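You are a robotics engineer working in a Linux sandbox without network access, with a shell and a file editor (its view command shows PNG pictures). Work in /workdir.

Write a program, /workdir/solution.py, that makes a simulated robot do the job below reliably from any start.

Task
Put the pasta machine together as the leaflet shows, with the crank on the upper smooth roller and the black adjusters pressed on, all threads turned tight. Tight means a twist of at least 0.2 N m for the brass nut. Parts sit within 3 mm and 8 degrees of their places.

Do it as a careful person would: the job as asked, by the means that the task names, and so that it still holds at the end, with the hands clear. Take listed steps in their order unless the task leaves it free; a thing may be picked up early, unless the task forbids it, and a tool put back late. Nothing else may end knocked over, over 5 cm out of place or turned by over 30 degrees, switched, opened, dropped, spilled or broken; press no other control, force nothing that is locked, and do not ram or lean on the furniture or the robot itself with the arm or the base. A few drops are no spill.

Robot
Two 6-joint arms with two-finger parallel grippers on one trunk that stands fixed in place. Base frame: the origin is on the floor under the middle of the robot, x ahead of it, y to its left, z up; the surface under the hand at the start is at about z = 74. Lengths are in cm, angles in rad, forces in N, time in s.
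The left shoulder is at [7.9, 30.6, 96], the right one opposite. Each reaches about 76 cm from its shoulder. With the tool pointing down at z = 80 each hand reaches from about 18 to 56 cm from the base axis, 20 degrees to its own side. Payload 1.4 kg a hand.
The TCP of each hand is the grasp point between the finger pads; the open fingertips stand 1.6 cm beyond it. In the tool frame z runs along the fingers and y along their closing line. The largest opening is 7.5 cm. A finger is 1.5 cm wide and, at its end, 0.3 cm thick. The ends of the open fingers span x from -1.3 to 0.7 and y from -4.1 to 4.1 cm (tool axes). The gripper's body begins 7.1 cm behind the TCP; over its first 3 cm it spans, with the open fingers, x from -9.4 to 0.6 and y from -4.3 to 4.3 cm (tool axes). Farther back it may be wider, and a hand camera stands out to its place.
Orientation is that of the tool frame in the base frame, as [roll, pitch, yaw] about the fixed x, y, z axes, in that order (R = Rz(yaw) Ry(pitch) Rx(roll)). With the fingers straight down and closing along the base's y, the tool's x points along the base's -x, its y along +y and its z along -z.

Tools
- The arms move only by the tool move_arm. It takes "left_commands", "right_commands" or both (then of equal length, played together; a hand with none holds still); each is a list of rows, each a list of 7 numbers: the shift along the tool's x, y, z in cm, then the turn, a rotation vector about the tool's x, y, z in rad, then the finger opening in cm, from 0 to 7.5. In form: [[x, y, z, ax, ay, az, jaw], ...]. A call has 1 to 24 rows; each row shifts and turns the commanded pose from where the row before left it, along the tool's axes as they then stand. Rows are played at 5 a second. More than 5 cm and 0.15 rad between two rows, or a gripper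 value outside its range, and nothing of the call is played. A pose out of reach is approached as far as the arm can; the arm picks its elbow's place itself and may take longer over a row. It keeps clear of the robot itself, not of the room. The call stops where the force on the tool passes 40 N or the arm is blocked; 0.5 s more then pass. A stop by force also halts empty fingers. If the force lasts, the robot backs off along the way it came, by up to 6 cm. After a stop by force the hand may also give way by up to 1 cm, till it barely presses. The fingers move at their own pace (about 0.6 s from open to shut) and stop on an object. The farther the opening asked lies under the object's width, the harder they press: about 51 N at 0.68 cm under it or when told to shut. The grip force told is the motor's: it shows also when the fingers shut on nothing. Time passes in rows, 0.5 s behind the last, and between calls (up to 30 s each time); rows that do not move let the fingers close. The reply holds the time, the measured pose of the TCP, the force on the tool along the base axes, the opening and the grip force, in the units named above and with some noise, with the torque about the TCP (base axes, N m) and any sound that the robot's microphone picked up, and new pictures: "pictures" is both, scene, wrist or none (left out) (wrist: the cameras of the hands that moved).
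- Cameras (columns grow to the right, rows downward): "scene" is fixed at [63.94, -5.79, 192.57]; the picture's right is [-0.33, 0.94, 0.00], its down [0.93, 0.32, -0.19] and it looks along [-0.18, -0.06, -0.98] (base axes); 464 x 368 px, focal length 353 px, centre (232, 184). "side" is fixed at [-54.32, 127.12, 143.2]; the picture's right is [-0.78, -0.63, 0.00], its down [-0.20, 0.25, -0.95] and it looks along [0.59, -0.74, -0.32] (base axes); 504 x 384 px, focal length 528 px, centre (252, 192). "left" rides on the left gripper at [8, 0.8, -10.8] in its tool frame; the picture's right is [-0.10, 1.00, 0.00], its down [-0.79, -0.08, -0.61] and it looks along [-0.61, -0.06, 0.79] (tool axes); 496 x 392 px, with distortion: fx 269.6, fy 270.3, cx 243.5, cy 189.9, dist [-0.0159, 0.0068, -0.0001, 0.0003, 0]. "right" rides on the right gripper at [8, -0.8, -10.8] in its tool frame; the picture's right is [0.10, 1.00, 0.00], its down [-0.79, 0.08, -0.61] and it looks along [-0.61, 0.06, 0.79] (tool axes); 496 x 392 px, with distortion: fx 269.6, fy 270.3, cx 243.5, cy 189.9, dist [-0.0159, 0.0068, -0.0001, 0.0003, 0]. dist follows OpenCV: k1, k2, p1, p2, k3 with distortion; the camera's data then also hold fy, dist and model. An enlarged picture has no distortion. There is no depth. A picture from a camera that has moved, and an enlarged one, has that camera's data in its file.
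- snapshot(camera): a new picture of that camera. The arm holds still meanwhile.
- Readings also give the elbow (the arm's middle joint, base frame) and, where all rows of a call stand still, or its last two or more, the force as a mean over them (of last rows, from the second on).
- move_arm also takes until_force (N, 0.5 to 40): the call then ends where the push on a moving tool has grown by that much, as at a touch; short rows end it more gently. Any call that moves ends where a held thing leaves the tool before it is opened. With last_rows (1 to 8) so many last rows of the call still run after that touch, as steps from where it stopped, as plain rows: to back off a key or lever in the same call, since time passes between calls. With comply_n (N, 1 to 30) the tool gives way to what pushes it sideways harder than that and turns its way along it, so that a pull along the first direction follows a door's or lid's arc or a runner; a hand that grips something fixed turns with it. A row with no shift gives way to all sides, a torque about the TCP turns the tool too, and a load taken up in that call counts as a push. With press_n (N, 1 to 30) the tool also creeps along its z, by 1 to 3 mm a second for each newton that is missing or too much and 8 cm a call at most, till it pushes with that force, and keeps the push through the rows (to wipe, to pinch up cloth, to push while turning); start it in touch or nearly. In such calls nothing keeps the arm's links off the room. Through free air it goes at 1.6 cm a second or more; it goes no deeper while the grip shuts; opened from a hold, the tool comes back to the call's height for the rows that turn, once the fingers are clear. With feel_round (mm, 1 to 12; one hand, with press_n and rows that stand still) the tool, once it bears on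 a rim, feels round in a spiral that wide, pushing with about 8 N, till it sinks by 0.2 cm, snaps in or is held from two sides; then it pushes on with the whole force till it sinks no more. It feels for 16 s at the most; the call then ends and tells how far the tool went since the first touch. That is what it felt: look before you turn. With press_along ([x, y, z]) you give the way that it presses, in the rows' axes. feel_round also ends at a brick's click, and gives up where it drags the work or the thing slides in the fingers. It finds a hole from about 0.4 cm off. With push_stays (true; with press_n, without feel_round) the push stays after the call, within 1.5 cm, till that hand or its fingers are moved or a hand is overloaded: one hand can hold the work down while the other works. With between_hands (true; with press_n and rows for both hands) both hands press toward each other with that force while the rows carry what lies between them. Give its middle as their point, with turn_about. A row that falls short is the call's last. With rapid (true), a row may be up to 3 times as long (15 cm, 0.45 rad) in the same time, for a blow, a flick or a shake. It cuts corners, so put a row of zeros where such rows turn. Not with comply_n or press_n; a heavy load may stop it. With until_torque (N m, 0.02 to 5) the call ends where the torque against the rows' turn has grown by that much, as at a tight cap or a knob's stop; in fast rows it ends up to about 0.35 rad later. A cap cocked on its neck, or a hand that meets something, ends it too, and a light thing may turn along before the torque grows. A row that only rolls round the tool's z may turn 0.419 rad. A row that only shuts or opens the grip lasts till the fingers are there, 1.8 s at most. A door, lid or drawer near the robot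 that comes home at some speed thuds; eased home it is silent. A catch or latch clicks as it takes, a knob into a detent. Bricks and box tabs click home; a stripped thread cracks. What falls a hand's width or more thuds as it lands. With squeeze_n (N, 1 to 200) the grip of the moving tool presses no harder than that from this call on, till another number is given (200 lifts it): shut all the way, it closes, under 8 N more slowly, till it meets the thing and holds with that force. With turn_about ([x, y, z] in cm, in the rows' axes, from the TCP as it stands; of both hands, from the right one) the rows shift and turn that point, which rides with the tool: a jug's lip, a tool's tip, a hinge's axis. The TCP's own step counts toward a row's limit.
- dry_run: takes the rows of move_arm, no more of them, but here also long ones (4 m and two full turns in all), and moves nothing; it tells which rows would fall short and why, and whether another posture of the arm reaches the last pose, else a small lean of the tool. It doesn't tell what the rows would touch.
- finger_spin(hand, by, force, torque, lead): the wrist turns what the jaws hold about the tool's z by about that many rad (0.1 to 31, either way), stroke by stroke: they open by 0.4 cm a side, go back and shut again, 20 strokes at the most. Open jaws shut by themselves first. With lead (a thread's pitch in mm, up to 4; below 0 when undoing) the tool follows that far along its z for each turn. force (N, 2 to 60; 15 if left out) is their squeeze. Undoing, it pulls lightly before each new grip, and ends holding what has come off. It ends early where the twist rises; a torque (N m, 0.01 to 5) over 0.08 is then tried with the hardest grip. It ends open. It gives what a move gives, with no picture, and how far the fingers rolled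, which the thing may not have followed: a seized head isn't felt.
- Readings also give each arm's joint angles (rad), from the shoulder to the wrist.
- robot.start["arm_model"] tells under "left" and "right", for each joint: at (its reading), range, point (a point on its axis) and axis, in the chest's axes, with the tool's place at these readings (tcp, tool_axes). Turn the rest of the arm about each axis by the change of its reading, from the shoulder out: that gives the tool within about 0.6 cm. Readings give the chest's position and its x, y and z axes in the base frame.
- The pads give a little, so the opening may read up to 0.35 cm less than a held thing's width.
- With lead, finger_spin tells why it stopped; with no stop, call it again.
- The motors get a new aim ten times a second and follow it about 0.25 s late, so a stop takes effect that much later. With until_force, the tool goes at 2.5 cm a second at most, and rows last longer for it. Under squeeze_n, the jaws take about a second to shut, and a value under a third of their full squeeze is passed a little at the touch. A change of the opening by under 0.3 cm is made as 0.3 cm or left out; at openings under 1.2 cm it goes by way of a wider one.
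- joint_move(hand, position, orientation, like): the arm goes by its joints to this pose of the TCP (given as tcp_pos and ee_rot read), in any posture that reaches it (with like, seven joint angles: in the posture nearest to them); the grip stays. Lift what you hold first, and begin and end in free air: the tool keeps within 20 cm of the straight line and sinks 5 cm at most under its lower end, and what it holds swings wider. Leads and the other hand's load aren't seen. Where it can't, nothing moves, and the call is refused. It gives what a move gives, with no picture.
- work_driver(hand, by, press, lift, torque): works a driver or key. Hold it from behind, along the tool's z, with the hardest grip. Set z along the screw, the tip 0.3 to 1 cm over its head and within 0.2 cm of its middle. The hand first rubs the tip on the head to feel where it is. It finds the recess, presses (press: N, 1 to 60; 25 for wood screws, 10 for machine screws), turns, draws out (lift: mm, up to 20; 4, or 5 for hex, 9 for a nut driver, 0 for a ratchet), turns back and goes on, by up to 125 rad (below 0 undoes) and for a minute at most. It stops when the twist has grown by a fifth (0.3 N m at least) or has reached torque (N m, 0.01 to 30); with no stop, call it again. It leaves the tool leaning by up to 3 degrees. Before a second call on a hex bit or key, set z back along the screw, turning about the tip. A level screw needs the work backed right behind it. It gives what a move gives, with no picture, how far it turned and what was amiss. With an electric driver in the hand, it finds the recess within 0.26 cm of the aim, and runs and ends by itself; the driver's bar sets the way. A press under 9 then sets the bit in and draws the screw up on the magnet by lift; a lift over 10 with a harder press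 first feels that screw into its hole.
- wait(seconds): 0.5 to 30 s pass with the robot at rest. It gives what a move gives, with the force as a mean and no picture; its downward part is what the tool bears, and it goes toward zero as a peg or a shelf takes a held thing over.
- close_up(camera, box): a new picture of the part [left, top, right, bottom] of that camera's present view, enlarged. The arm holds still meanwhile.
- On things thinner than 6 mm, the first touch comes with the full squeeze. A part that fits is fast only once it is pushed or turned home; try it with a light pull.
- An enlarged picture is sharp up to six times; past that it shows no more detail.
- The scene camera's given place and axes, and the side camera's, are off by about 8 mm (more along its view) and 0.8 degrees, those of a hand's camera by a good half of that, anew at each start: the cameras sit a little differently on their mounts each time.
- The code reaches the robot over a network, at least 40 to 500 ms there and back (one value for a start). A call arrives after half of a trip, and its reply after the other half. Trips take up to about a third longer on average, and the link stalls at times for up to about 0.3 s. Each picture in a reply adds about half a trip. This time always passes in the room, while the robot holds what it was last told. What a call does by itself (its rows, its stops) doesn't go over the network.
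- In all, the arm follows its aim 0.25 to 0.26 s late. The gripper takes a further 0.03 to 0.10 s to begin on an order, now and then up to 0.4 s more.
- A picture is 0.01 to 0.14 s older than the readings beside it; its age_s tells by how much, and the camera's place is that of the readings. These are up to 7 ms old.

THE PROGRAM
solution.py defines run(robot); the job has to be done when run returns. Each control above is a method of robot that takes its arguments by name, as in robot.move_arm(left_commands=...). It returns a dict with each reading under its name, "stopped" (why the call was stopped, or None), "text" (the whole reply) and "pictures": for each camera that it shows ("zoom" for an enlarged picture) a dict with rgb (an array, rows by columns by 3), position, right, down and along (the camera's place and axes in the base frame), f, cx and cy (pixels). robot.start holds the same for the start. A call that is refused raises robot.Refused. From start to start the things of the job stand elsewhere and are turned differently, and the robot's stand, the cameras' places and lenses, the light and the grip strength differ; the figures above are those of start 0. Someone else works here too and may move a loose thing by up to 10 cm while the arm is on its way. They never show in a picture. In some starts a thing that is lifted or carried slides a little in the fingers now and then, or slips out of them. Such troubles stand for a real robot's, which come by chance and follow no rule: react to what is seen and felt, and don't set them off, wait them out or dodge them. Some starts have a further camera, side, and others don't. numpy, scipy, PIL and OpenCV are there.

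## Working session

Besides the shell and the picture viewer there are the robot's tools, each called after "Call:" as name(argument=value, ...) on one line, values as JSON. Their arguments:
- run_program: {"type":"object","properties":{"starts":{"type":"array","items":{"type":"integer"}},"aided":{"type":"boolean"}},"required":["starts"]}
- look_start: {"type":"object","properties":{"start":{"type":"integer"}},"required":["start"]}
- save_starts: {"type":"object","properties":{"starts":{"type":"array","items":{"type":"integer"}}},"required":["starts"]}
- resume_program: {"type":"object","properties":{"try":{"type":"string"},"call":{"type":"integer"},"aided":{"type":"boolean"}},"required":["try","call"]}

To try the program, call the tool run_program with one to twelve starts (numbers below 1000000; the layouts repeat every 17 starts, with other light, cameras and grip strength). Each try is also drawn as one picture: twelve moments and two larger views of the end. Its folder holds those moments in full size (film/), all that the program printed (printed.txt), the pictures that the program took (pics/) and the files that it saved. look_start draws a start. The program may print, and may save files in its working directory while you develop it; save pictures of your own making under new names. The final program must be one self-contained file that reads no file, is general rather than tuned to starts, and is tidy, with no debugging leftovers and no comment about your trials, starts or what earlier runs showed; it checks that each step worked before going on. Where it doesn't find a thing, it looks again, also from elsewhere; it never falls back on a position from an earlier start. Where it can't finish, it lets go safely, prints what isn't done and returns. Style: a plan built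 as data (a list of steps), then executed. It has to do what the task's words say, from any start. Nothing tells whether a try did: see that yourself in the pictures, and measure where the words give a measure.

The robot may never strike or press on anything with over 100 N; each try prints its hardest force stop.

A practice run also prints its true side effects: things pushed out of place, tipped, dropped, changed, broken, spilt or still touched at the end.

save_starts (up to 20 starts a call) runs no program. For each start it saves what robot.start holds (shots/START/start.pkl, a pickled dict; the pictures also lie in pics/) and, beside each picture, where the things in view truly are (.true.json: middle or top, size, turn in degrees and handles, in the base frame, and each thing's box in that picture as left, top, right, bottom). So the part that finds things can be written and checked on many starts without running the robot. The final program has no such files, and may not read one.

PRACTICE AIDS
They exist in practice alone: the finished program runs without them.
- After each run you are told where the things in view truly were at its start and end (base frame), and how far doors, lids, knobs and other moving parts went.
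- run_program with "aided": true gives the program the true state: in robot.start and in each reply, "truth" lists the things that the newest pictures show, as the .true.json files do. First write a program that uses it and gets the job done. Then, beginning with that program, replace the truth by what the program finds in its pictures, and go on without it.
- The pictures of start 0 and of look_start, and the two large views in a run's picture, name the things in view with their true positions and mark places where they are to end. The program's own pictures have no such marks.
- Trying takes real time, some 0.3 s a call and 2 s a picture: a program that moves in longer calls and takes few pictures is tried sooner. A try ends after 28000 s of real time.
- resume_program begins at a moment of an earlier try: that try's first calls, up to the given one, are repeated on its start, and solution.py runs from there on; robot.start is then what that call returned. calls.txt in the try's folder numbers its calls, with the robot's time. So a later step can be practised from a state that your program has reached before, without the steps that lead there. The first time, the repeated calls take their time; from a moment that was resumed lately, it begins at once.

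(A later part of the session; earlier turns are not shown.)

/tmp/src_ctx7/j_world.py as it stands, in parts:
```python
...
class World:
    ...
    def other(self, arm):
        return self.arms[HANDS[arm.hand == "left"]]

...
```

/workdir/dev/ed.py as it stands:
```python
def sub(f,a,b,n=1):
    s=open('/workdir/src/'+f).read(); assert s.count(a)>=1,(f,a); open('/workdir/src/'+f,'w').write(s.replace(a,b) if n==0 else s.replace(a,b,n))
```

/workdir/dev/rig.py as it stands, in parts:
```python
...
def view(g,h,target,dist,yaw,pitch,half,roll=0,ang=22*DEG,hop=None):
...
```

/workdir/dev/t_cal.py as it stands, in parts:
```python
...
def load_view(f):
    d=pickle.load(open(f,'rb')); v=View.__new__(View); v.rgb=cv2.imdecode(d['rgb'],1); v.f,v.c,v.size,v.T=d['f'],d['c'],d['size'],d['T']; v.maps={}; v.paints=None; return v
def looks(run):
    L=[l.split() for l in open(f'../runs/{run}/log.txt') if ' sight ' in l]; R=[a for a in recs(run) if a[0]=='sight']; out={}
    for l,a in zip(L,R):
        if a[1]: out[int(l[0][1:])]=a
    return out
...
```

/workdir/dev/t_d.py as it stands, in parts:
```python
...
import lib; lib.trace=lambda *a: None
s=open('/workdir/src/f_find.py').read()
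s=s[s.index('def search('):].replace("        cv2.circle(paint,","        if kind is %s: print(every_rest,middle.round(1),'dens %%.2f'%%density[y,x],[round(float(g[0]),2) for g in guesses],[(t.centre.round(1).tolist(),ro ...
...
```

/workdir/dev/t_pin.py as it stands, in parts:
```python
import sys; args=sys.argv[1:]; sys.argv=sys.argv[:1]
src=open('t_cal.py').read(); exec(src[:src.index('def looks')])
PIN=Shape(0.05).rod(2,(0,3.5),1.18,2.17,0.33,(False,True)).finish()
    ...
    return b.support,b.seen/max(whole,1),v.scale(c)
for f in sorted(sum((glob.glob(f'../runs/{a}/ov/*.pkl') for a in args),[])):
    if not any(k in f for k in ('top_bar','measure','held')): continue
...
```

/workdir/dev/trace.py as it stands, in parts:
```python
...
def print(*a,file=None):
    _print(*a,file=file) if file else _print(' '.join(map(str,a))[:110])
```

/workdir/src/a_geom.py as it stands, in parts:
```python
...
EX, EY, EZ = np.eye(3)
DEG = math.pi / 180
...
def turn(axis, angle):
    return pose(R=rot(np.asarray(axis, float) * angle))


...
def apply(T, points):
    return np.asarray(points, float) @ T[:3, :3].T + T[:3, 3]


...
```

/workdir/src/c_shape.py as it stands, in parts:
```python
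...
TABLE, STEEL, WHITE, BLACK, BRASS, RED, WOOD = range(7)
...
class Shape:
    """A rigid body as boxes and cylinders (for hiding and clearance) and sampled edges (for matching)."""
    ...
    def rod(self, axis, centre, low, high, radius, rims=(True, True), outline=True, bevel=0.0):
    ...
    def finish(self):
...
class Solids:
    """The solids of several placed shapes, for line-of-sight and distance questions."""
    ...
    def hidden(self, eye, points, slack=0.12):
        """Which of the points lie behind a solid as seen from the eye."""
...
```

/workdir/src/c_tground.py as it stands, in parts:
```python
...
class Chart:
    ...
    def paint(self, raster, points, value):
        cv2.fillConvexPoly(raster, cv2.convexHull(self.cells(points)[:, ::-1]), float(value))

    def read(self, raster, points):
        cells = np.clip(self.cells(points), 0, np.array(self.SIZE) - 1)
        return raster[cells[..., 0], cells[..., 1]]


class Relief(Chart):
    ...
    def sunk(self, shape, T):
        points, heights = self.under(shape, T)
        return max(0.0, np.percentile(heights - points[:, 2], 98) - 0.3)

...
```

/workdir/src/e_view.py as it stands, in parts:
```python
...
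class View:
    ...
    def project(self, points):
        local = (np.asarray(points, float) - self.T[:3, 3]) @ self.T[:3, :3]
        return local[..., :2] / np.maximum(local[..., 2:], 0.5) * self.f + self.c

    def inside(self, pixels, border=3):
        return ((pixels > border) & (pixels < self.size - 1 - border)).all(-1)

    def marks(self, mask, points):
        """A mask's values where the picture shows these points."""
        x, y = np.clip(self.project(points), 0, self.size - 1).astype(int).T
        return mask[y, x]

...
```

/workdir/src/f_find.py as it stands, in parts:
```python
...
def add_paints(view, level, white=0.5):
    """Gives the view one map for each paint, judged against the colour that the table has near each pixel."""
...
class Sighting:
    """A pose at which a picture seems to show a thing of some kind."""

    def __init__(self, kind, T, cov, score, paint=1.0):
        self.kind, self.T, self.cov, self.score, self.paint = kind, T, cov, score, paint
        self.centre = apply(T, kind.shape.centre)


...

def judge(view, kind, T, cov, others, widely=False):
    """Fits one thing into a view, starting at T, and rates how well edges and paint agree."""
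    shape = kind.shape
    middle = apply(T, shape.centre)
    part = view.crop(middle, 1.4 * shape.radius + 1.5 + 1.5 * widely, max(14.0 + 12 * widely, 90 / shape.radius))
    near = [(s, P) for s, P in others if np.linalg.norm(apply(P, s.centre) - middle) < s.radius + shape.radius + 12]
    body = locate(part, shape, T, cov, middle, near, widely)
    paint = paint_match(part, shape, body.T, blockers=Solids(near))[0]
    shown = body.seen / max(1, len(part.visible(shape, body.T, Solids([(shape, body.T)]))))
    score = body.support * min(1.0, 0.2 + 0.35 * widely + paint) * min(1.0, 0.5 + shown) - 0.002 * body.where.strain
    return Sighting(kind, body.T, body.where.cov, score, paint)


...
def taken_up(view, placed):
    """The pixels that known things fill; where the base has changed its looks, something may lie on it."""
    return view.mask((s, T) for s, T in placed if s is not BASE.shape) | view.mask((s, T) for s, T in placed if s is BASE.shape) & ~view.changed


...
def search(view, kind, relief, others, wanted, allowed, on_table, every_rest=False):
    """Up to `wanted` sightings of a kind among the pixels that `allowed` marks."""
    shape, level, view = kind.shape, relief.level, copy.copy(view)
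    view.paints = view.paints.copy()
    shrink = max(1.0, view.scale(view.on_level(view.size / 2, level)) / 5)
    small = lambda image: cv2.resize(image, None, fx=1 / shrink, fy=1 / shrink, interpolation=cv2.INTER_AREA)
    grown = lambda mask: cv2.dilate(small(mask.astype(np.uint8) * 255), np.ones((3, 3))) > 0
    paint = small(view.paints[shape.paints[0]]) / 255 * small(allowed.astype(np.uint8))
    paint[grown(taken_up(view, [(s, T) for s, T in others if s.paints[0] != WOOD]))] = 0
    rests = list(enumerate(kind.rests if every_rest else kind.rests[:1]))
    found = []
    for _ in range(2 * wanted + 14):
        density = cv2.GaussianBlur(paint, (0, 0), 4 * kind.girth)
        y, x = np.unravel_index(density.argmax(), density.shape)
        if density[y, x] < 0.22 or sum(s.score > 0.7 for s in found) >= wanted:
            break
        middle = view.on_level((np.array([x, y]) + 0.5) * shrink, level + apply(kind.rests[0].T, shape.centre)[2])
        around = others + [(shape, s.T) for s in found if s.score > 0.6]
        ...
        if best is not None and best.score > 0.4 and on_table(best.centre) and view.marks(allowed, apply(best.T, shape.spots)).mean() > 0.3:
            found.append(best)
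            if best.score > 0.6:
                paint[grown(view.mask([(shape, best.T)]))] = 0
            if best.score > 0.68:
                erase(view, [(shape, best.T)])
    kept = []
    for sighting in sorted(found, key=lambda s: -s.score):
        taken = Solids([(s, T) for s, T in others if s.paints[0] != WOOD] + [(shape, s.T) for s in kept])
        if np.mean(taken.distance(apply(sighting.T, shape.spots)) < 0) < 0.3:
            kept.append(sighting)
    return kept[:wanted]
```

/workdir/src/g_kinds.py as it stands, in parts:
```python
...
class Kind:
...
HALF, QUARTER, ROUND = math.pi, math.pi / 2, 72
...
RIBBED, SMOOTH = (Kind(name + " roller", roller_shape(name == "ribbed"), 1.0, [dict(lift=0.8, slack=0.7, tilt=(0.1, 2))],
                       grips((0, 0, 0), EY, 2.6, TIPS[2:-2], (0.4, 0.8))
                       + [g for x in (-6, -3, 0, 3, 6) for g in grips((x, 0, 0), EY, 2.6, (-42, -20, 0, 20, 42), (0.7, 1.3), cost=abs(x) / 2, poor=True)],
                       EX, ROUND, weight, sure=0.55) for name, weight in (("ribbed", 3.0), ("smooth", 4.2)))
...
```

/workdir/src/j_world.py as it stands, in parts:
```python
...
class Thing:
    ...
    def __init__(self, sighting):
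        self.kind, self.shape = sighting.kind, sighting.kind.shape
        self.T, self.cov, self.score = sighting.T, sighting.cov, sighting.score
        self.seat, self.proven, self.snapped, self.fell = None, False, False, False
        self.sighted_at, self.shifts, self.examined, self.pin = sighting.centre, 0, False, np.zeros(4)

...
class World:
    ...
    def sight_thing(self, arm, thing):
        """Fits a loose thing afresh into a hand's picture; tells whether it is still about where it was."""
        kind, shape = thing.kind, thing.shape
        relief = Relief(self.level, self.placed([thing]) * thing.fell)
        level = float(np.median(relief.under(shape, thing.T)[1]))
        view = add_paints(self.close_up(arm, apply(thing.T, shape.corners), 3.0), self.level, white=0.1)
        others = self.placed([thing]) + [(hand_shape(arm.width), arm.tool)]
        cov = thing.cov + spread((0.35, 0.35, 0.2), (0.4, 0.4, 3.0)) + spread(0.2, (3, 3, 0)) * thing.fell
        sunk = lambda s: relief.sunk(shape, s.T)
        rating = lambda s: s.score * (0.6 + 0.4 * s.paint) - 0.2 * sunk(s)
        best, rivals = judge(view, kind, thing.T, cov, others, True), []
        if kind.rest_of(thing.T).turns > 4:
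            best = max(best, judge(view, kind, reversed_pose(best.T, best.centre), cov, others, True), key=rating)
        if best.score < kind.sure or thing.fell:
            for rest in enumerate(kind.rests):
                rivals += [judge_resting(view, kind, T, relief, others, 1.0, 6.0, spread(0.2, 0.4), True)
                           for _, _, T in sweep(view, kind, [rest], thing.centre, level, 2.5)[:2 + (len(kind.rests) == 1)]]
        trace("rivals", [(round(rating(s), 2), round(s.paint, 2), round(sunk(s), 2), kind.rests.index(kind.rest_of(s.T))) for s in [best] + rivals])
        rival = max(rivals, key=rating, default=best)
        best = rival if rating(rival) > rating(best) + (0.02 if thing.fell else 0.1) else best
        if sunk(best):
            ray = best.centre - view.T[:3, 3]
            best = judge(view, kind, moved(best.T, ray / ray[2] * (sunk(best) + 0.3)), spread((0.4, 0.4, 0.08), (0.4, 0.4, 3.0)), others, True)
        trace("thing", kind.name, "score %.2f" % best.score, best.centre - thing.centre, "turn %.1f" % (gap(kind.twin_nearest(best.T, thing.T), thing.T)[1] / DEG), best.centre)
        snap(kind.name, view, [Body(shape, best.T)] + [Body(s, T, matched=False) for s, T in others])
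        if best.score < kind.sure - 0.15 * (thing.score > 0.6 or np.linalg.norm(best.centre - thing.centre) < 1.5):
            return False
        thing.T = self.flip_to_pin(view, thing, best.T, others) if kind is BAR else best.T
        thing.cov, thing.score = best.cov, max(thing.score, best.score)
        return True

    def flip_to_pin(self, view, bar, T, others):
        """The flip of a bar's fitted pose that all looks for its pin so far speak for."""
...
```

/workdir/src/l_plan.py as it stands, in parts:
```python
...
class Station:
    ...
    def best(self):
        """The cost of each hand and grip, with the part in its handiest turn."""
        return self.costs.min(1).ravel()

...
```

```bash
cd /workdir; cat src/g_kinds.py; sed -n 100,177p src/c_shape.py
```

```text
# ---------------------------------------------------------------- kinds of things: how they rest and how they are gripped

class Rest:
    """One way of lying on the table, and how far a thing may depart from it when it lies on a rack.

    fee is the price of putting a thing down like this."""

    def __init__(self, shape, R=np.eye(4), turns=2 * math.pi, lift=0.0, slack=0.08, tilt=(0.4, 0.4), fee=0.0):
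        self.down = shift(z=-apply(R, shape.corners)[:, 2].min()) @ R
        self.T, self.turns, self.slack, self.tilt, self.fee = moved(self.down, (0, 0, lift)), turns, slack, tilt, fee

    def spread(self, T, sideways, yaw=10.0):
        return spread((sideways, sideways, self.slack), (*self.tilt, yaw), T @ inv(self.T))


class Grip:
    """A tool pose in a part's frame, for fingers that open by slack. A poor grip serves only to bring the part to a handier place."""

    def __init__(self, T, width, slack, cost, poor, settled):
        self.T, self.width, self.slack, self.cost, self.poor, self.settled = T, width, slack, cost, poor, settled

    def room(self, solids):
        """How close the open hand comes to the part itself."""
        balls = hand_balls(self.width + self.slack)
        balls = np.vstack([balls - (0, 0, back, 0) for back in (0, 0.7, 1.5, 3)])
        return (solids.distance(apply(self.T, balls[:, :3])) - balls[:, 3]).min()


def grips(point, closing, width, pitches, backs, approach=-EZ, cost=0.0, poor=False, skews=(0,), banks=(0,), depth=0.0, slack=1.3):
    """Grips that close on a point: skewed about the approach, banked toward one finger, tipped about the closing line
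    and held back along the fingers. depth is the part's size across the closing line, which widens a skewed grip."""
    found = []
    for across, pitch, back, askew, bank in itertools.product((closing, -closing), pitches, backs, skews, banks):
        square = pose(point, np.array([np.cross(across, approach), across, approach]).T)
        reach = turn(EY, -pitch * DEG) @ shift(z=-back)
        price = cost + 3 * poor + 2 * (back - backs[0]) + abs(askew) / 10 + abs(bank) / 10
        span = width * math.cos(askew * DEG) + depth * math.sin(abs(askew) * DEG)
        found.append(Grip(square @ turn(EZ, askew * DEG) @ turn(EX, bank * DEG) @ reach, width,
                          (0.8 if poor else slack) + span - width, price, poor, square @ reach))
    return found


class Kind:
    def __init__(self, name, shape, girth, rests, grips=(), axis=EZ, order=1, weight=0.2, sure=0.65):
        self.name, self.shape, self.girth, self.weight, self.sure = name, shape, girth, weight, sure
        solids = Solids([(shape, np.eye(4))])
        self.grips = [grip for grip in grips if grip.room(solids) > -0.1]
        self.rests = [Rest(shape, **rest) for rest in rests]
        self.twins = np.array([turn(axis, k * 2 * math.pi / order) for k in range(order)])

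    def rest_of(self, T):
        return max(self.rests, key=lambda rest: (rest.T @ self.twins)[:, 2, :3].dot(T[2, :3]).max())

    def twin_nearest(self, T, reference):
        """Of the poses in which the thing looks the same, the one most like the reference."""
        poses = T @ self.twins
        return poses[np.einsum("nij,ij->n", poses[:, :3, :3], reference[:3, :3]).argmax()]


HALF, QUARTER, ROUND = math.pi, math.pi / 2, 72
SKEWS = (-32, -22, -11, 0, 11, 22, 32)
TIPS = (-56, -50, -42, -33, -22, -11, 0, 11, 22, 33, 42, 50, 56)
RIGHTING = [sign * a for a in (38, 45, 52, 70, 90, 110, 128, 135, 142, 160, 180) for sign in (1, -1)]
UPSIDE_DOWN = turn(EY, HALF)

ROD = 8.3
BASE = Kind("base", base_shape(), 3.0, [{}], [g for x in (-ROD, ROD) for a in range(0, 180, 15)
                                             for g in grips((x, 0, 5.8), rot(EZ * a * DEG) @ EX, 2.0, (42, 50), (0.3,))])
FRAME = Kind("side frame", frame_shape(), 1.0,
             [dict(turns=HALF, lift=0.7, slack=0.3, tilt=(0.7, 1.5), fee=20.0), dict(R=turn(EY, QUARTER), tilt=(3, 3), slack=0.3, fee=12.0)],
             grips((0, 0, 7.8), EX, 1.4, TIPS, (0.0, 0.8), slack=3.6) + grips((0, 0, 7.8), EX, 1.4, TIPS, (0.0, 0.8), cost=3)
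             + grips((0, 0, 6.5), EY, 5.7, RIGHTING[:10], (1.1, 1.45), poor=True)
             + [g for side in (1, -1) for z in (5.8, 8.3) for g in grips((0, 0, z), EY, 5.7, TIPS[::2], (1.3,), side * EX, z - 5, True)]
             + [g for side in (1, -1) for y in (5.37, -5.37)
                for g in grips((0, y, 7.5), EY, 2.45, TIPS[::2], (1.4,), side * EX, 4, True, (-18, 0, 18), depth=0.4)]
             + [g for point, approach in (((0, 5, 2.5), -EY), ((0, -5, 2.5), EY), ((0, 5, 6.5), -EY), ((0, -5, 6.5), EY), ((0, 0, 1.7), EZ))
                for g in grips(point, EX, 1.4, TIPS[::2], (0.4,), approach, 2, True)], order=2, weight=3.9)
RIBBED, SMOOTH = (Kind(name + " roller", roller_shape(name == "ribbed"), 1.0, [dict(lift=0.8, slack=0.7, tilt=(0.1, 2))],
                       grips((0, 0, 0), EY, 2.6, TIPS[2:-2], (0.4, 0.8))
                       + [g for x in (-6, -3, 0, 3, 6) for g in grips((x, 0, 0), EY, 2.6, (-42, -20, 0, 20, 42), (0.7, 1.3), cost=abs(x) / 2, poor=True)],
                       EX, ROUND, weight, sure=0.55) for name, weight in (("ribbed", 3.0), ("smooth", 4.2)))
BLOCK = Kind("slide block", block_shape(), 0.6,
             [dict(turns=HALF), dict(R=turn(EX, QUARTER), tilt=(6, 0.4), fee=8.0), dict(R=turn(EY, QUARTER), tilt=(0.4, 6), fee=12.0),
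              dict(R=UPSIDE_DOWN, turns=HALF, fee=12.0)],
             grips((0, 0, 1.6), EX, 2.4, TIPS, (0.8, 1.15))
             + [g for closing, width, depth in ((EX, 2.4, 1.9), (EY, 1.9, 2.4))
                for g in grips((0, 0, 1.6), closing, width, (0, 22, 42, 50, 54), (1.0, 1.4), poor=True, skews=SKEWS, depth=depth)
                + grips((0, 0, 1.75), closing, width, (50, 54), (1.0, 1.4), poor=True, skews=SKEWS[1:-1], banks=(-31, -20, 20, 31), depth=depth)
                + grips((0, 0, 1.25), closing, width, RIGHTING, (1.0, 1.45), poor=True)], order=2, weight=0.05)
BAR = Kind("top bar", bar_shape(), 0.6,
           [dict(lift=0.6, slack=0.7, tilt=(8, 3)), dict(R=turn(EY, QUARTER), fee=12.0), dict(R=turn(EY, -QUARTER), fee=12.0),
            dict(R=UPSIDE_DOWN @ turn(EX, 5.7 * DEG), tilt=(1, 3), fee=12.0), dict(R=turn(EX, QUARTER), fee=30.0)],
           grips((0, 0, 0.7), EX, 1.6, TIPS, (0.9, 1.2)) + grips((0, -2, 0.7), EX, 1.6, TIPS, (0.9, 1.2), cost=1)
           + grips((0, 1.6, 0.7), EX, 1.6, TIPS, (0.9, 1.2), cost=1)
           + [g for a in range(-45, 46, 15) for g in grips((0, 3.5, 1.8), rot(EZ * a * DEG) @ EY, 0.6, TIPS, (1.2,), cost=abs(a) / 20, poor=True)]
           + grips((0, 3.5, 1.7), EY, 0.6, RIGHTING[:6], (1.4,), poor=True) + grips((0, 2, 0.6), EX, 1.6, RIGHTING, (1.0, 1.4), poor=True)
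           + [g for side in (1, -1) for g in grips((0, 0, 0.6), EZ, 1.2, TIPS[2:-2], (1.1,), approach=side * EX, poor=True)],
           weight=1.0)
PIN = with_pin(Shape(0.05)).finish()
FLIPS = np.array([shift(z=0.6) @ R @ shift(z=-0.6) for R in (np.eye(4), turn(EZ, HALF), turn(EY, HALF), turn(EX, HALF))])
NUT = Kind("brass nut", nut_shape(), 0.7, [dict(turns=0), dict(R=turn(EY, QUARTER), fee=8.0), dict(R=UPSIDE_DOWN, turns=0, fee=12.0)],
           grips((0, 0, 1.35), EX, 2.44, TIPS, (0.8, 1.15)) + grips((0, 0, 1.2), EX, 2.44, RIGHTING, (1.0, 1.45), poor=True)
           + grips((0, 0, 0.95), EZ, 1.9, (0,), (0.7, 1.2), EX, poor=True, skews=(-15, 0, 15), depth=2.0), order=ROUND)
GUARD = Kind("gear guard", guard_shape(), 1.2, [{}] + [dict(R=turn(axis, side * QUARTER), fee=12.0) for axis in (EY, EX) for side in (1, -1)],
             grips((-0.85, 0, 10.0), EX, 0.94, TIPS, (0.9, 1.2)) + grips((-0.85, 0, 10.0), EY, 5.0, TIPS, (0.9, 1.2), cost=0.5)
             + grips((-0.85, 0, 9.9), EY, 5.0, RIGHTING[:10], (1.45,), poor=True)
             + grips((-0.85, 0, 10.0), EX, 0.94, RIGHTING[6:10], (0.9,), poor=True), weight=1.0)
ADJUSTER = Kind("adjuster", adjuster_shape(), 0.6, [dict(R=turn(EY, QUARTER), tilt=(0.4, 6)), dict(turns=0), dict(R=UPSIDE_DOWN, turns=0, fee=12.0)],
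                grips((0, 0, 2.7), EX, 2.3, (0, *range(-135, -29, 15), *range(30, 136, 15)), (0.3, 0.8, 1.1))
                + grips((0, 0, 2.5), EX, 2.3, RIGHTING[12:], (1.0, 1.4), poor=True)
                + grips((0, 0, 1.7), EZ, 3.4, (0,), (0.7, 1.2), EX, poor=True, skews=(-15, 0, 15), depth=2.0), order=ROUND, weight=0.1)
CRANK = Kind("crank", crank_shape(), 0.7, [dict(R=turn(EX, side * QUARTER)) for side in (1, -1)],
             [g for side in (1, -1) for g in grips((5.6, 0, -5.5), EZ, 2.0, TIPS[2:-2], (0.8, 1.0), -side * EY)
              + grips((5.6, 0, -5.5), EZ, 2.0, TIPS, (1.2,), -side * EY, poor=True, skews=(-20, 0, 20), depth=2.0)
              + grips((2.95, 0, -2.8), EX, 0.5, TIPS, (1.1,), -side * EY, poor=True, skews=(-20, 0, 20), depth=2.0)], weight=0.8, sure=0.6)
ROLLER_RACK = Kind("roller rack", roller_rack_shape(), 2.5, [dict(turns=HALF)])
FRAME_RACK = Kind("frame rack", frame_rack_shape(), 1.0, [dict(turns=HALF)])
BAR_RACK = Kind("bar rack", bar_rack_shape(), 0.5, [dict(turns=HALF)])
KIT = {GUARD: 1, FRAME: 2, RIBBED: 2, SMOOTH: 2, BAR: 2, CRANK: 1, BLOCK: 4, NUT: 2, ADJUSTER: 2, ROLLER_RACK: 1, FRAME_RACK: 1, BAR_RACK: 1}
            grid = np.stack(np.meshgrid(*(np.linspace(-1, 1, 1 + min(20, math.ceil(2 * h / spacing))) for h in half)), -1).reshape(-1, 3)
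            grid = grid[np.abs(grid).max(1) == 1]
            if is_round:
                grid[:, :2] /= np.maximum(1, np.hypot(grid[:, :1], grid[:, 1:2]))
            points.append(apply(T, grid * half))
        points = np.vstack(points)
        return points[np.unique(np.round(points / (0.6 * spacing)), axis=0, return_index=True)[1]]

    def contour(self, eye):
        """Points and directions of the edges that face an eye at this place (in the shape's own frame)."""
        sight = unit(eye - self.edges[:, :3])
        facing = np.stack([(sight * self.edges[:, k:k + 3]).sum(1) for k in (6, 9)])
        found = [self.edges[(facing.max(0) > 0.08) & ((facing.min(0) < 0.05) | (self.edges[:, 12] == 0)), :6]]
        for a, b, radius in self.cones:
            along = unit(b - a)
            across = eye - a - along * ((eye - a) @ along)
            far = np.linalg.norm(across)
            if far > 1.5 * radius:
                count = max(2, round(np.linalg.norm(b - a) / self.spacing))
                axis = a + (np.arange(count)[:, None] + 0.5) / count * (b - a)
                cos = radius / far
                for sign in (-1, 1):
                    offset = radius * (cos * across + sign * math.sqrt(1 - cos * cos) * np.cross(along, across)) / far
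                    found.append(np.hstack([axis + offset, np.tile(along, (count, 1))]))
        return np.vstack(found)


class Solids:
    """The solids of several placed shapes, for line-of-sight and distance questions."""

    def __init__(self, placed):
        placed = list(placed)
        self.frames = np.concatenate([T @ shape.frames for shape, T in placed] or [np.zeros((0, 4, 4))])
        self.halves = np.concatenate([shape.halves for shape, _ in placed] or [np.zeros((0, 3))])
        self.round = np.concatenate([shape.round for shape, _ in placed] or [np.zeros(0, bool)])
        self.size = np.linalg.norm(self.halves, axis=1)

    def hidden(self, eye, points, slack=0.12):
        """Which of the points lie behind a solid as seen from the eye."""
        rays = points - eye
        length = np.linalg.norm(rays, axis=1)
        rays = rays / length[:, None]
        offset = self.frames[:, :3, 3] - eye
        depth = offset @ rays.T
        near = (offset ** 2).sum(1)[:, None] - depth ** 2 < self.size[:, None] ** 2
        solid, ray = np.nonzero(near & (depth - self.size[:, None] < length))
        R = self.frames[solid, :3, :3]
        o, d = np.einsum("nij,ni->nj", R, -offset[solid]), np.einsum("nij,ni->nj", R, rays[ray])
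        half = np.maximum(self.halves[solid] - 0.03, 0.01)
        d[np.abs(d) < 1e-9] = 1e-9
        t1, t2 = (-half - o) / d, (half - o) / d
        enter, leave = np.minimum(t1, t2).max(1), np.maximum(t1, t2).min(1)
        a, b = (d[:, :2] ** 2).sum(1), (o[:, :2] * d[:, :2]).sum(1)
        root = b * b - a * ((o[:, :2] ** 2).sum(1) - half[:, 0] ** 2)
        is_round, spread = self.round[solid], np.sqrt(np.maximum(root, 0))
        enter = np.where(is_round, np.maximum(enter, (-b - spread) / a), enter)
        leave = np.where(is_round, np.minimum(leave, (-b + spread) / a), leave)
        out = np.zeros(len(points), bool)
        out[ray[(enter < leave) & (leave > 0) & (enter < length[ray] - slack)]] = True
        return out

    def distance(self, points, within=4.0):
        """Signed distance from each point to the nearest solid, capped at `within`."""
        out = np.full(len(points), float(within))
        if not len(points):
            return out
        low, high = points.min(0) - within, points.max(0) + within
        extent = np.einsum("nij,nj->ni", np.abs(self.frames[:, :3, :3]), self.halves)
        first, last = self.frames[:, :3, 3] - extent, self.frames[:, :3, 3] + extent
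        for k in np.flatnonzero((first < high).all(1) & (last > low).all(1)):
            q = np.abs((points - self.frames[k, :3, 3]) @ self.frames[k, :3, :3])
            if self.round[k]:
                q = np.stack([np.hypot(q[:, 0], q[:, 1]), q[:, 2]], 1) - self.halves[k, 1:]
            else:
                q = q - self.halves[k]
            outside = np.maximum(q, 0)
            out = np.minimum(out, np.sqrt(np.einsum("ij,ij->i", outside, outside)) + np.minimum(q.max(1), 0))
        return out
```

```bash
cd /workdir/dev; sed -n 1,40p t_cal.py | cut -c1-220; cat > t_gear.py <<'E'
import sys; args=sys.argv[1:]; sys.argv=sys.argv[:1]
src=open('t_cal.py').read(); exec(src[:src.index('def looks')])
SPINDLE=Shape().rod(0,(0,0),-7.5,7.5,1.3).rod(0,(0,0),-11.2,11.2,0.66).finish()
GEAR=np.array([(x,1.02*math.cos(a),1.02*math.sin(a)) for x in (-9.95,-9.65,-9.35) for a in np.arange(24)*math.pi/12])
def ev(view,T,others):
    out=[]
    for P in (T,T@turn(EZ,HALF)):
        points=apply(P,GEAR)
        shown=~Solids(others+[(SPINDLE,P)]).hidden(view.T[:3,3],points)&view.inside(view.project(points),0)
        d=view.marks(view.paints[BLACK],points)/255
        out.append((d[shown].mean() if shown.any() else np.nan,shown.mean()))
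    return out
def shp(n):
    if isinstance(n,str): return eval(n)
    s=Shape(); s.solid_list=n; return s.finish()
for f in sorted(sum((glob.glob(f'../runs/{a}/ov/*.pkl') for a in args),[])):
    if not any(k in f for k in ('roller','measure','held')): continue
    d=pickle.load(open(f,'rb')); k=-1 if 'measure' in f else 0
    if d['bodies'][k][0] not in ('RIBBED.shape','SMOOTH.shape'): continue
    T=d['bodies'][k][1]; v=add_paints(load_view(f),74.0,white=0.1)
    others=[]
    for n,P,m in d['bodies']:
        if P is not T:
            try: others.append((shp(n),P))
            except Exception as e: print('x',e)
    r=ev(v,T,others)
    print(f.split('/')[2][:3]+f.split('/')[2][-2:],f.split('/')[-1][:11],' '.join('%.2f/%.2f'%a for a in r), ' => %.2f'%(np.nan_to_num((r[0][0]-.35)*r[0][1])-np.nan_to_num((r[1][0]-.35)*r[1][1])))
E
python3 t_gear.py 047_start86 047_start80 039_start45 039_start51 2>&1 | cut -c1-100
```

```text
from lib import *
import lib
cv2.setNumThreads(1)
lib.record=lambda *a:None; lib.snap=lambda *a:None; lib.trace=lambda *a:None
def recs(run):
    f=open(f'../runs/{run}/rec.pkl','rb'); out=[]
    try:
        while 1: out.append(pickle.load(f))
    except EOFError: return out
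def restore(f):
    class U(pickle.Unpickler):
        def persistent_load(s,n): return None if n=='ROBOT' else eval(n)
        def find_class(s,m,n): return globals()[n] if n in globals() and not m.startswith(('numpy','copy')) else super().find_class(m,n)
    return U(open(f,'rb')).load()
def load_view(f):
    d=pickle.load(open(f,'rb')); v=View.__new__(View); v.rgb=cv2.imdecode(d['rgb'],1); v.f,v.c,v.size,v.T=d['f'],d['c'],d['size'],d['T']; v.maps={}; v.paints=None; return v
def looks(run):
    L=[l.split() for l in open(f'../runs/{run}/log.txt') if ' sight ' in l]; R=[a for a in recs(run) if a[0]=='sight']; out={}
    for l,a in zip(L,R):
        if a[1]: out[int(l[0][1:])]=a
    return out
def first_state(run): return restore(sorted(glob.glob(f'../runs/{run}/state_*.pkl'),key=lambda f:int(f.split('_')[-1][:-4]))[0])
def broad(run):
    w=first_state(run); res=[]
    for c,a in list(looks(run).items())[:12]:
        v=load_view(f'../runs/{run}/ov/{c:04d}_machine.pkl'); v.T=a[2]; arm=w.arms[a[1][0]]
        others=[(hand_shape(7.5),v.T@inv(arm.mount))]; t0=time.time()
        body=Body(BASE.shape,Unknown(np.eye(4),spread(.6,2.0),(0,0,4))); best=None
        for T in [np.eye(4)]+scatter(v,BASE.shape,np.eye(4),spread(.5,1.8),np.array([0,0,4.]),others):
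            b=Body(BASE.shape,Unknown(np.eye(4),spread(.8,2.5),(0,0,4))); b.where.T=T
            fit([(v,None)],[b]+[Body(s,P,matched=False) for s,P in others],(6,4,3,3,2))
            if best is None or b.support>best.support: best=b
        o=best.where.offset
        res.append('%.2f>%.2f(%.1f,%.1f)'%(a[4],best.support,np.linalg.norm(o[:3]),np.linalg.norm(o[3:])/DEG))
    print(run[4:],' '.join(res),'%.1fs'%(time.time()-t0),flush=True)
def replay(run):
    w=first_state(run); res=[]; t0=time.time(); log=[]
    for t in w.things: t.fell=False
    lib.trace=lambda *a: log.append(a[2].split())
    for c,a in list(looks(run).items())[:12]:
03945 0157_smooth 0.95/0.58 nan/0.00  => 0.35
03945 0162_held.p 0.97/0.56 nan/0.00  => 0.34
03945 0165_held.p 0.97/0.57 nan/0.00  => 0.35
03945 0174_measur 0.63/0.21 nan/0.00  => 0.06
03945 0177_ribbed 0.70/0.31 nan/0.00  => 0.11
03945 0182_held.p 0.96/0.46 nan/0.00  => 0.28
03945 0185_held.p 0.94/0.46 nan/0.00  => 0.27
03945 0193_measur 0.67/0.21 nan/0.00  => 0.07
03945 0195_smooth 0.30/0.49 0.33/0.32  => -0.02
03945 0197_smooth 0.32/0.35 0.25/0.74  => 0.06
03945 0202_held.p 0.02/0.03 0.00/0.71  => 0.24
03945 0204_held.p 0.21/0.03 0.04/0.69  => 0.21
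03945 0211_smooth 0.40/0.57 nan/0.00  => 0.03
03945 0216_held.p 0.25/0.47 nan/0.00  => -0.05
03945 0218_held.p 0.97/0.47 nan/0.00  => 0.29
03945 0226_measur 0.61/0.24 nan/0.00  => 0.06
03945 0229_ribbed nan/0.00 0.71/0.67  => -0.24
03945 0232_ribbed nan/0.00 0.04/0.50  => 0.15
03945 0235_ribbed nan/0.00 0.94/0.54  => -0.32
03945 0238_ribbed nan/0.00 0.03/0.46  => 0.15
03945 0241_ribbed nan/0.00 0.75/0.58  => -0.24
03945 0244_ribbed nan/0.00 0.04/0.38  => 0.12
03945 0247_ribbed nan/0.00 0.88/0.60  => -0.32
03945 0250_ribbed 0.00/0.58 nan/0.00  => -0.20
03945 0255_held.p 0.21/0.43 nan/0.00  => -0.06
03945 0257_held.p 0.01/0.43 nan/0.00  => -0.15
03945 0259_held.p 0.01/0.43 nan/0.00  => -0.15
03945 0266_measur 0.02/0.21 nan/0.00  => -0.07
03951 0185_smooth nan/0.00 0.42/0.40  => -0.03
03951 0190_held.p nan/0.00 0.01/0.46  => 0.16
03951 0192_held.p nan/0.00 0.05/0.46  => 0.14
03951 0201_measur nan/0.00 0.04/0.24  => 0.07
03951 0203_ribbed nan/0.00 0.04/0.38  => 0.12
03951 0208_held.p nan/0.00 0.18/0.57  => 0.10
03951 0210_held.p nan/0.00 0.00/0.57  => 0.20
03951 0212_held.p nan/0.00 0.00/0.56  => 0.19
03951 0221_measur nan/0.00 0.01/0.19  => 0.07
03951 0223_smooth 0.47/0.33 0.56/0.75  => -0.12
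03951 0231_held.p nan/0.00 0.02/0.69  => 0.23
03951 0233_held.p nan/0.00 0.01/0.69  => 0.24
03951 0241_smooth 0.02/0.67 nan/0.00  => -0.22
03951 0244_smooth 0.88/0.75 nan/0.00  => 0.40
03951 0246_smooth 0.91/0.79 nan/0.00  => 0.44
03951 0251_held.p 0.84/0.68 nan/0.00  => 0.34
03951 0254_held.p 0.94/0.67 nan/0.00  => 0.39
03951 0262_smooth 0.01/0.71 nan/0.00  => -0.24
03951 0265_smooth 0.84/0.79 nan/0.00  => 0.39
03951 0268_smooth nan/0.00 0.01/0.76  => 0.26
03951 0273_held.p nan/0.00 0.05/0.67  => 0.20
03951 0275_held.p nan/0.00 0.09/0.68  => 0.18
03951 0282_smooth nan/0.00 0.01/0.69  => 0.24
03951 0287_held.p nan/0.00 0.04/0.56  => 0.17
03951 0290_held.p nan/0.00 0.07/0.56  => 0.16
03951 0298_measur nan/0.00 0.09/0.19  => 0.05
03951 0300_ribbed nan/0.00 0.04/0.47  => 0.15
03951 0306_held.p nan/0.00 0.05/0.51  => 0.15
03951 0308_held.p nan/0.00 0.02/0.51  => 0.17
03951 0315_measur nan/0.00 0.04/0.22  => 0.07
04780 0300_smooth 0.93/0.58 nan/0.00  => 0.34
04780 0306_held.p 0.95/0.54 nan/0.00  => 0.32
04780 0309_held.p 0.93/0.54 nan/0.00  => 0.31
04780 0318_measur 0.45/0.19 nan/0.00  => 0.02
04780 0322_ribbed 0.95/0.40 nan/0.00  => 0.24
04780 0328_held.p 0.98/0.46 nan/0.00  => 0.29
04780 0331_held.p 0.94/0.46 nan/0.00  => 0.27
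04780 0333_held.p 0.00/0.46 nan/0.00  => -0.16
04780 0342_measur 0.60/0.21 nan/0.00  => 0.05
04780 0346_smooth 0.91/0.60 nan/0.00  => 0.34
04780 0351_held.p 0.91/0.56 nan/0.00  => 0.31
04780 0354_held.p 0.93/0.56 nan/0.00  => 0.32
04780 0362_measur 0.53/0.24 nan/0.00  => 0.04
04780 0366_ribbed nan/0.00 0.70/0.65  => -0.23
04780 0369_ribbed nan/0.00 0.10/0.67  => 0.16
04780 0372_ribbed 0.82/0.64 nan/0.00  => 0.30
04780 0378_held.p 0.92/0.54 nan/0.00  => 0.31
04780 0381_held.p 0.86/0.54 nan/0.00  => 0.28
04780 0388_measur 0.53/0.24 nan/0.00  => 0.04
04786 0243_smooth 0.97/0.68 nan/0.00  => 0.42
04786 0248_held.p 1.00/0.51 nan/0.00  => 0.33
04786 0250_held.p 1.00/0.54 nan/0.00  => 0.35
04786 0252_held.p 1.00/0.54 nan/0.00  => 0.35
04786 0261_measur 0.61/0.22 nan/0.00  => 0.06
04786 0264_ribbed 0.71/0.58 nan/0.00  => 0.21
04786 0271_held.p 0.80/0.36 nan/0.00  => 0.16
04786 0274_held.p 0.92/0.36 nan/0.00  => 0.21
04786 0282_ribbed nan/0.00 0.01/0.67  => 0.23
04786 0289_held.p nan/0.00 0.00/0.56  => 0.19
04786 0293_held.p nan/0.00 0.00/0.56  => 0.19
04786 0301_measur nan/0.00 0.21/0.19  => 0.03
04786 0304_smooth 0.67/0.08 0.00/0.47  => 0.19
04786 0311_held.p 0.77/0.33 0.00/0.29  => 0.24
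04786 0315_held.p 0.51/0.33 0.00/0.29  => 0.15
04786 0318_held.p 0.52/0.46 0.00/0.29  => 0.18
04786 0327_measur 0.79/0.51 0.04/0.25  => 0.31
04786 0330_ribbed nan/0.00 0.83/0.60  => -0.29
04786 0332_ribbed nan/0.00 0.89/0.50  => -0.27
04786 0338_held.p nan/0.00 0.92/0.54  => -0.31
04786 0341_held.p nan/0.00 0.96/0.54  => -0.33
04786 0348_measur nan/0.00 0.59/0.24  => -0.06
```

```bash
cd /workdir/dev; python3 - <<'E'
from ed import sub
sub('g_kinds.py','''BLOCK = Kind("slide block"''','''SPINDLE = Shape().rod(0, (0, 0), -7.5, 7.5, 1.3).rod(0, (0, 0), -11.2, 11.2, 0.66).finish()
GEAR = np.array([(x, math.cos(a * DEG), math.sin(a * DEG)) for x in (-9.95, -9.65, -9.35) for a in range(0, 360, 15)])
BLOCK = Kind("slide block"''')
sub('f_find.py','''    """A pose at which a picture seems to show a thing of some kind."""

    def __init__(self, kind, T, cov, score, paint=1.0):
        self.kind, self.T, self.cov, self.score, self.paint = kind, T, cov, score, paint
''','''    """A pose at which a picture seems to show a thing of some kind; lead is what speaks for this end over the other."""

    def __init__(self, kind, T, cov, score, paint, lead):
        self.kind, self.T, self.cov, self.score, self.paint, self.lead = kind, T, cov, score, paint, lead
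''')
sub('f_find.py','''def judge(view, kind, T''','''def gear_evidence(view, T, others):
    """How far a picture speaks for a roller's black gear being at the end where this pose has it."""
    blockers, evidence = Solids(others + [(SPINDLE, T)]), 0.0
    for sign in (1, -1):
        points = apply(T, GEAR * sign)
        shown = ~blockers.hidden(view.T[:3, 3], points) & view.inside(view.project(points), 0)
        evidence += sign * np.mean(shown * (view.marks(view.paints[BLACK], points) / 255 - 0.4))
    return evidence


def judge(view, kind, T''')
sub('f_find.py','''    return Sighting(kind, body.T, body.where.cov, score, paint)''','''    lead = gear_evidence(part, body.T, near) if kind in (RIBBED, SMOOTH) else 0.0
    return Sighting(kind, body.T, body.where.cov, score + 0.3 * lead * paint, paint, lead)''')
sub('j_world.py','''self.T, self.cov, self.score = sighting.T, sighting.cov, sighting.score''','''self.T, self.cov, self.score, self.lead = sighting.T, sighting.cov, sighting.score, sighting.lead''')
sub('j_world.py','''        rating = lambda s: s.score * (0.6 + 0.4 * s.paint) - 0.2 * sunk(s)
''','''        former_lead = lambda s: thing.lead * (s.T[:3, 0] @ thing.T[:3, 0])
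        rating = lambda s: s.score * (0.6 + 0.4 * s.paint) - 0.2 * sunk(s) + 0.25 * former_lead(s)
''')
sub('j_world.py','''        thing.T = self.flip_to_pin(''','''        thing.lead = former_lead(best) + best.lead
        thing.T = self.flip_to_pin(''')
sub('f_find.py','''    paint[grown(taken_up(view, [(s, T) for s, T in others if s.paints[0] != WOOD]))] = 0
''','''    solid = [(s, T) for s, T in others if WOOD not in s.paints[:1]]
    paint[grown(taken_up(view, solid))] = 0
''')
sub('f_find.py','''Solids([(s, T) for s, T in others if s.paints[0] != WOOD] + [(shape''','''Solids(solid + [(shape''')
E
grep -n "Sighting(" ../src/*.py dev/*.py *.py 2>/dev/null; cat t_sv.py | cut -c1-200; cat lib.py | head -20; cat ../src/n_job.py ../src/o_run.py
```

```text
../src/f_find.py:120:    return Sighting(kind, body.T, body.where.cov, score + 0.3 * lead * paint, paint, lead)
../src/n_job.py:53:    base = Thing(Sighting(BASE, world.machine, None, 1.0))
t_in.py:7:        t=Thing(Sighting(s.kind,np.eye(4),None,1)); t.seat=s.T; w.things.append(t)
t_in.py:14:        th=Thing(Sighting(kind,T,spread(.1,1),1)); w.things.append(th)
t_plan.py:12:    add=lambda k,T: w.things.append(Thing(Sighting(k,T,spread(.1,1),1)))
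t_rest.py:9:                t=Thing(Sighting(s.kind,np.eye(4),None,1)); t.seat=s.T; w.things.append(t)
t_rest.py:10:            th=Thing(Sighting(kind,moved(turn(EZ,yaw)@rest.down,(*xy,74)),spread(.1,1),1)); w.things.append(th)
from lib import *
cv2.setNumThreads(1)
LOG=[]
def trace(*a): LOG.append(a)
def replay(run,k=0):
    """re-runs the k-th survey of a run from the first checkpoint's world"""
    f=sorted(glob.glob(f'/workdir/runs/{run}/state_*.pkl'),key=lambda f:int(f.split('_')[-1][:-4]))[0]
    w=restore(None,f); v=loadview(views(run)[k]); w.overview=lambda: v; w.things=[]; w.outline=None; w.has_machine=False; w.calibration=Calibration(74.); w.refuted=[]; w.fallen=set()
    for a in w.arms.values(): a.calibration=w.calibration
    w.survey(); return w,v
def report(w,s):
    tr=truth(s); line='%d'%s
    for k,n in KIT.items():
        f=w.loose(k); line+=' |'+k.name.split()[-1][:3]+(' MISS' if len(f)<n else '')
        for x in f:
            c=[t for t in tr if k.name in t['name']]; line+=' %02d'%(100*x.score)
            if c and k is not NUT:
                t=min(c,key=lambda t:np.linalg.norm(t['centre']-x.centre)); e=np.linalg.norm(t['centre']-x.centre); a=wrap((heading(x.T)-t['yaw']*DEG)*2*math.pi/k.rests[0].turns)*k.rests[0].turns/2/ma
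                if (e>2.5 or abs(a)>6): line+='(%.1f,%.0f)'%(e,a)
    return line
if len(sys.argv)>1:
    for r in sys.argv[1:]:
        t0=time.time(); w,v=replay(r); print(report(w,int(r.split('start')[1])),'%.0fs'%(time.time()-t0))
import glob,pickle,json,sys,os
for _f in sorted(glob.glob(os.environ.get('SRC','/workdir/src')+'/*.py')):
    exec(compile(open(_f).read(),_f,'exec'),globals())
np.set_printoptions(precision=3,suppress=True,linewidth=170)
from mont import mont
from PIL import Image
def start(s): return pickle.load(open(f'/workdir/shots/{s}/start.pkl','rb'))
def truth(s):
    T={}
    for f in glob.glob(f'/workdir/shots/{s%17}/pics/*.true.json'):
        for t in json.load(open(f))['things']: T[(t['name'],tuple(t['centre']))]=t
    return [T[k] for k in sorted(T)]
def loadpic(f):
    d=json.load(open(f[:-4]+'.json')); d['rgb']=np.array(Image.open(f).convert('RGB')); return d
def overlay(v,bodies,scale=2,crop=None,gain=1.0):
    im=cv2.resize(np.clip(v.rgb*float(gain),0,255).astype(np.uint8),None,fx=scale,fy=scale,interpolation=cv2.INTER_CUBIC)
    bl=Solids((b.shape,b.T) for b in bodies)
    for b in bodies:
        if not b.matched: continue
        e=v.visible(b.shape,b.T,bl,most=3000)
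# ---------------------------------------------------------------- getting the table ready

def look_over_table(world):
    """Surveys the table, and again with the arms parked otherwise while parts are missing."""
    unseen = clear_the_view(world, False)
    world.survey()
    for _ in range(2):
        if world.unfound() and unseen.any():
            unseen &= clear_the_view(world, unseen)
            world.survey()


def learn_arms(world, looks=6):
    for arm in world.arms.values():
        calibrate(world, arm, looks)


def swept_by(world, T):
    """The patch of table over which the base slides to this pose."""
    plate = BASE.shape.hulls[0]
    return np.vstack([apply(between(world.machine, T, s), plate) for s in (0, 0.5, 1)])


def in_the_way(world, T, things):
    patch = cv2.convexHull(swept_by(world, T)[:, :2].astype(np.float32))
    depth = lambda t: max(cv2.pointPolygonTest(patch, p[:2].tolist(), True) for p in apply(t.T, t.shape.outline))
    return [t for t in things if depth(t) > -1.6]


def rod_reach(world, T):
    """How far the farther rod is from the shoulder on its side."""
    rods = apply(T, [(-ROD, 0, 0), (ROD, 0, 0)])[:, :2]
    return max(np.linalg.norm(rods - arm.kin.root[:2], axis=1).min() for arm in world.arms.values())


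def choose_berth(world):
    """A place for the base where a hand can stand straight over each rod, with little in the way."""
    racks, parts = [t for t in world.loose() if not t.kind.grips], [t for t in world.loose() if t.kind.grips]
    floor = Floor(world, [(t.shape, t.T) for t in racks])
    facing = math.copysign(QUARTER, heading(world.machine))
    places = [pose((x, y, world.level), rot(EZ * (facing + a * DEG))) for x in range(37, 47, 2) for y in np.arange(-9, 10, 1.5) for a in (-12, -6, 0, 6, 12)]

    def price(T):
        room = floor.room(apply(T, BASE.shape.outline)).min()
        return (20 * len(in_the_way(world, T, racks)) + len(in_the_way(world, T, parts)) + 6 / (room + 0.1)
                + 0.6 * max(0, rod_reach(world, T) - 41) + 0.4 * max(0, 14 - world.inland(T[:3, 3])[0]) + 0.05 * abs(wrap(heading(T) - facing)) / DEG)

    return min((T for T in places if rod_reach(world, T) < 44.5), key=price)


def slide_base(world):
    """Takes the base by its two rods and slides it to its berth."""
    base = Thing(Sighting(BASE, world.machine, None, 1.0))
    ends = [Station(world, base, T, way=(0, 0, 0.1)) for T in (world.machine, world.berth)]
    obstacles = [world.obstacles(), Solids([(BASE.shape, world.berth)])]
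    holds = {}
    for h, arm in enumerate(world.arms.values()):
        own = np.array([apply(world.machine, g.T[:3, 3])[1] * arm.kin.side < world.machine[1, 3] * arm.kin.side for g in BASE.grips])
        for end, solids in zip(ends, obstacles):
            end.check(solids, [(h, 0, g) for g in np.flatnonzero(own & np.isfinite(end.costs[h, 0]))])
        costs = np.where(own, ends[0].costs[h, 0] + ends[1].costs[h, 0], np.inf)
        if not np.isfinite(costs.min()):
            raise Trouble(f"the {arm.hand} hand cannot get at the base")
        holds[arm] = BASE.grips[costs.argmin()].T
    for arm, hold in holds.items():
        travel(world, arm, world.machine @ hold @ shift(z=-STAND_OFF), 3.5, rest=2)
        look_at_machine(world, arm)
        arm.reach(world.machine @ hold, 0.3, tries=2)
    for arm in holds:
        close_fingers(arm, 0.8)
        if arm.width < 0.3:
            raise Trouble(f"the {arm.hand} hand missed its rod")
    rods = {arm: apply(inv(arm.tool), apply(world.machine @ hold, (0, 0, 0))) for arm, hold in holds.items()}
    holds = {arm: inv(world.machine) @ arm.tool for arm in holds}
    now, pull = world.machine, dict.fromkeys(holds, 0.0)
    for _ in range(4):
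        count = math.ceil(gap(now, world.berth)[0] / 0.7 + 12 * gap(now, world.berth)[1]) + 2
        rows = {}
        for arm, hold in holds.items():
            path = arm.kin.solve(np.array([between(now, world.berth, (k + 1) / count) @ hold for k in range(count)]))[0]
            pull[arm] += 2.5
            way = (world.berth @ hold - now @ hold)[:3, 3]
            rows[arm] = arm.rows(arm.aims(path, pull[arm] * way / max(1.0, np.linalg.norm(way)))[0])
        play_together(rows)
        now = pose_from_pair([apply(hold, rods[arm]) for arm, hold in holds.items()], [apply(arm.tool, rods[arm]) for arm in holds], world.level)
        trace("slide", now[:3, 3], heading(now) / DEG, [arm.reply[arm.hand + "_wrist_force"] for arm in holds])
        if gap(now, world.berth)[0] < 0.8 and gap(now, world.berth)[1] < 3 * DEG:
            break
    world.calibration.machine = now
    world.calibration.loosen(0.6, 2)
    for arm in holds:
        arm.relax()
    for arm in holds:
        let_go(world, arm, 3.5)
    world.berth = None


def pose_from_pair(own, found, level):
    """The pose on the table that takes two points of a body to where they were found."""
    angle = lambda pair: math.atan2(*(pair[1] - pair[0])[1::-1])
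    R = rot(EZ * (angle(found) - angle(own)))
    return pose((*(np.mean(found, 0) - R @ np.mean(own, 0))[:2], level), R)


def bring_base_near(world):
    for _ in range(3):
        if rod_reach(world, world.machine) < 45:
            return
        world.berth = choose_berth(world)
        trace("berth", world.berth[:3, 3], heading(world.berth) / DEG)
        for thing in in_the_way(world, world.berth, [t for t in world.loose() if t.kind.grips]):
            set_aside(world, thing)
        checkpoint(world, "cleared")
        slide_base(world)
        look_over_table(world)
        learn_arms(world, 2)
    raise Trouble("the base does not come within reach")


def gather(world):
    """Fetches forward the parts that the growing machine would cut off from the hands."""
    for thing in [t for t in world.loose() if t.kind.grips and t.kind is not FRAME and t.score > 0.6]:
        last = max(k for k, seat in enumerate(SEATS) if seat.kind is thing.kind)
        gone = {seat.kind for seat in SEATS[:last]} - {thing.kind}
        built = [(seat.kind.shape, world.machine @ seat.T) for seat in SEATS[:last]]
        is_open = lambda more: Station(world, thing, thing.T).is_open(world.obstacles([thing] + [t for t in world.loose() if t.kind in gone], more))
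        if not is_open(built) and is_open([]):
            set_aside(world, thing)
# ---------------------------------------------------------------- the plan

class Step:
    def __init__(self, goal, action, seat=None):
        self.goal, self.action, self.seat = goal, action, seat

    def take(self, world):
        self.action(world, *([self.seat] if self.seat else []))


def make_plan():
    fastenings = {NUT: ("tighten", tighten), ADJUSTER: ("press home", press_home), CRANK: ("settle", settle_crank)}
    plan = [Step("find the parts", look_over_table),
            Step("learn the errors of the arms", learn_arms),
            Step("bring the base within reach", bring_base_near),
            Step("gather the far parts", gather)]
    for seat in SEATS:
        plan.append(Step(f"fit {seat.name}", install, seat))
        if seat.kind in fastenings:
            verb, action = fastenings[seat.kind]
            plan.append(Step(f"{verb} {seat.name}", action, seat))
    return plan + [Step("draw the hands back", draw_back)]


def draw_back(world):
    for arm in world.arms.values():
        park(world, arm)


def get_clear(world):
    """Takes the strain off the arms, and empty fingers away from whatever they touch."""
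    reply = world.robot.wait(seconds=0.5)
    for arm in world.arms.values():
        arm.note(reply)
        if arm.held and arm.width < 0.25:
            lose(world, arm)
        room = clearance(world, arm, arm.tool, arm.width, world.obstacles())[0]
        if not arm.held and room < 0.5:
            let_go(world, arm, max(arm.jaw, arm.width + RELEASE))
        elif arm.adrift and room < 2:
            arm.glide(moved(arm.tool, (0, 0, 3)), 0.9, free=False)


def give_up(world, left):
    """Puts down what the hands hold, draws them back and says what is not done."""
    try:
        get_clear(world)
        for arm in world.arms.values():
            if arm.held:
                put_away(world, arm)
        draw_back(world)
    except Exception as trouble:
        print(f"while letting go: {trouble}")
    print("not done: " + "; ".join(step.goal for step in left))


def recover(world, setbacks):
    """Gets ready for another try: at first with a held part still in hand, later from fresh looks at table and machine."""
    get_clear(world)
    holders = [arm for arm in world.arms.values() if arm.held]
    if not holders or setbacks > 1:
        for arm in holders:
            put_away(world, arm)
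        look_over_table(world)
    if setbacks > 1:
        for hand in HANDS:
            world.calibration.unsettle(hand)
        learn_arms(world, 2)


MOST_SETBACKS = 8


def run(robot):
    world, plan = World(robot), make_plan()
    carry_out(world, plan, set())


def carry_out(world, plan, done):
    setbacks, upset = dict.fromkeys(plan, 0), False
    while left := [step for step in plan if step not in done or step.seat not in (None, *world.filled)]:
        step = left[0]
        done -= set(left)
        if setbacks[step] == MOST_SETBACKS:
            return give_up(world, left)
        try:
            if upset:
                recover(world, setbacks[step])
                upset = False
                continue
            trace("STEP", step.goal)
            step.take(world)
            done.add(step)
            checkpoint(world, [plan.index(s) for s in done])
        except Exception as trouble:
            print(f"{step.goal}: {trouble}")
            trace("TROUBLE", trouble, "" if isinstance(trouble, Trouble) else traceback.format_exc())
            setbacks[step] += 1
            upset = True
    print("the pasta machine is put together")
```

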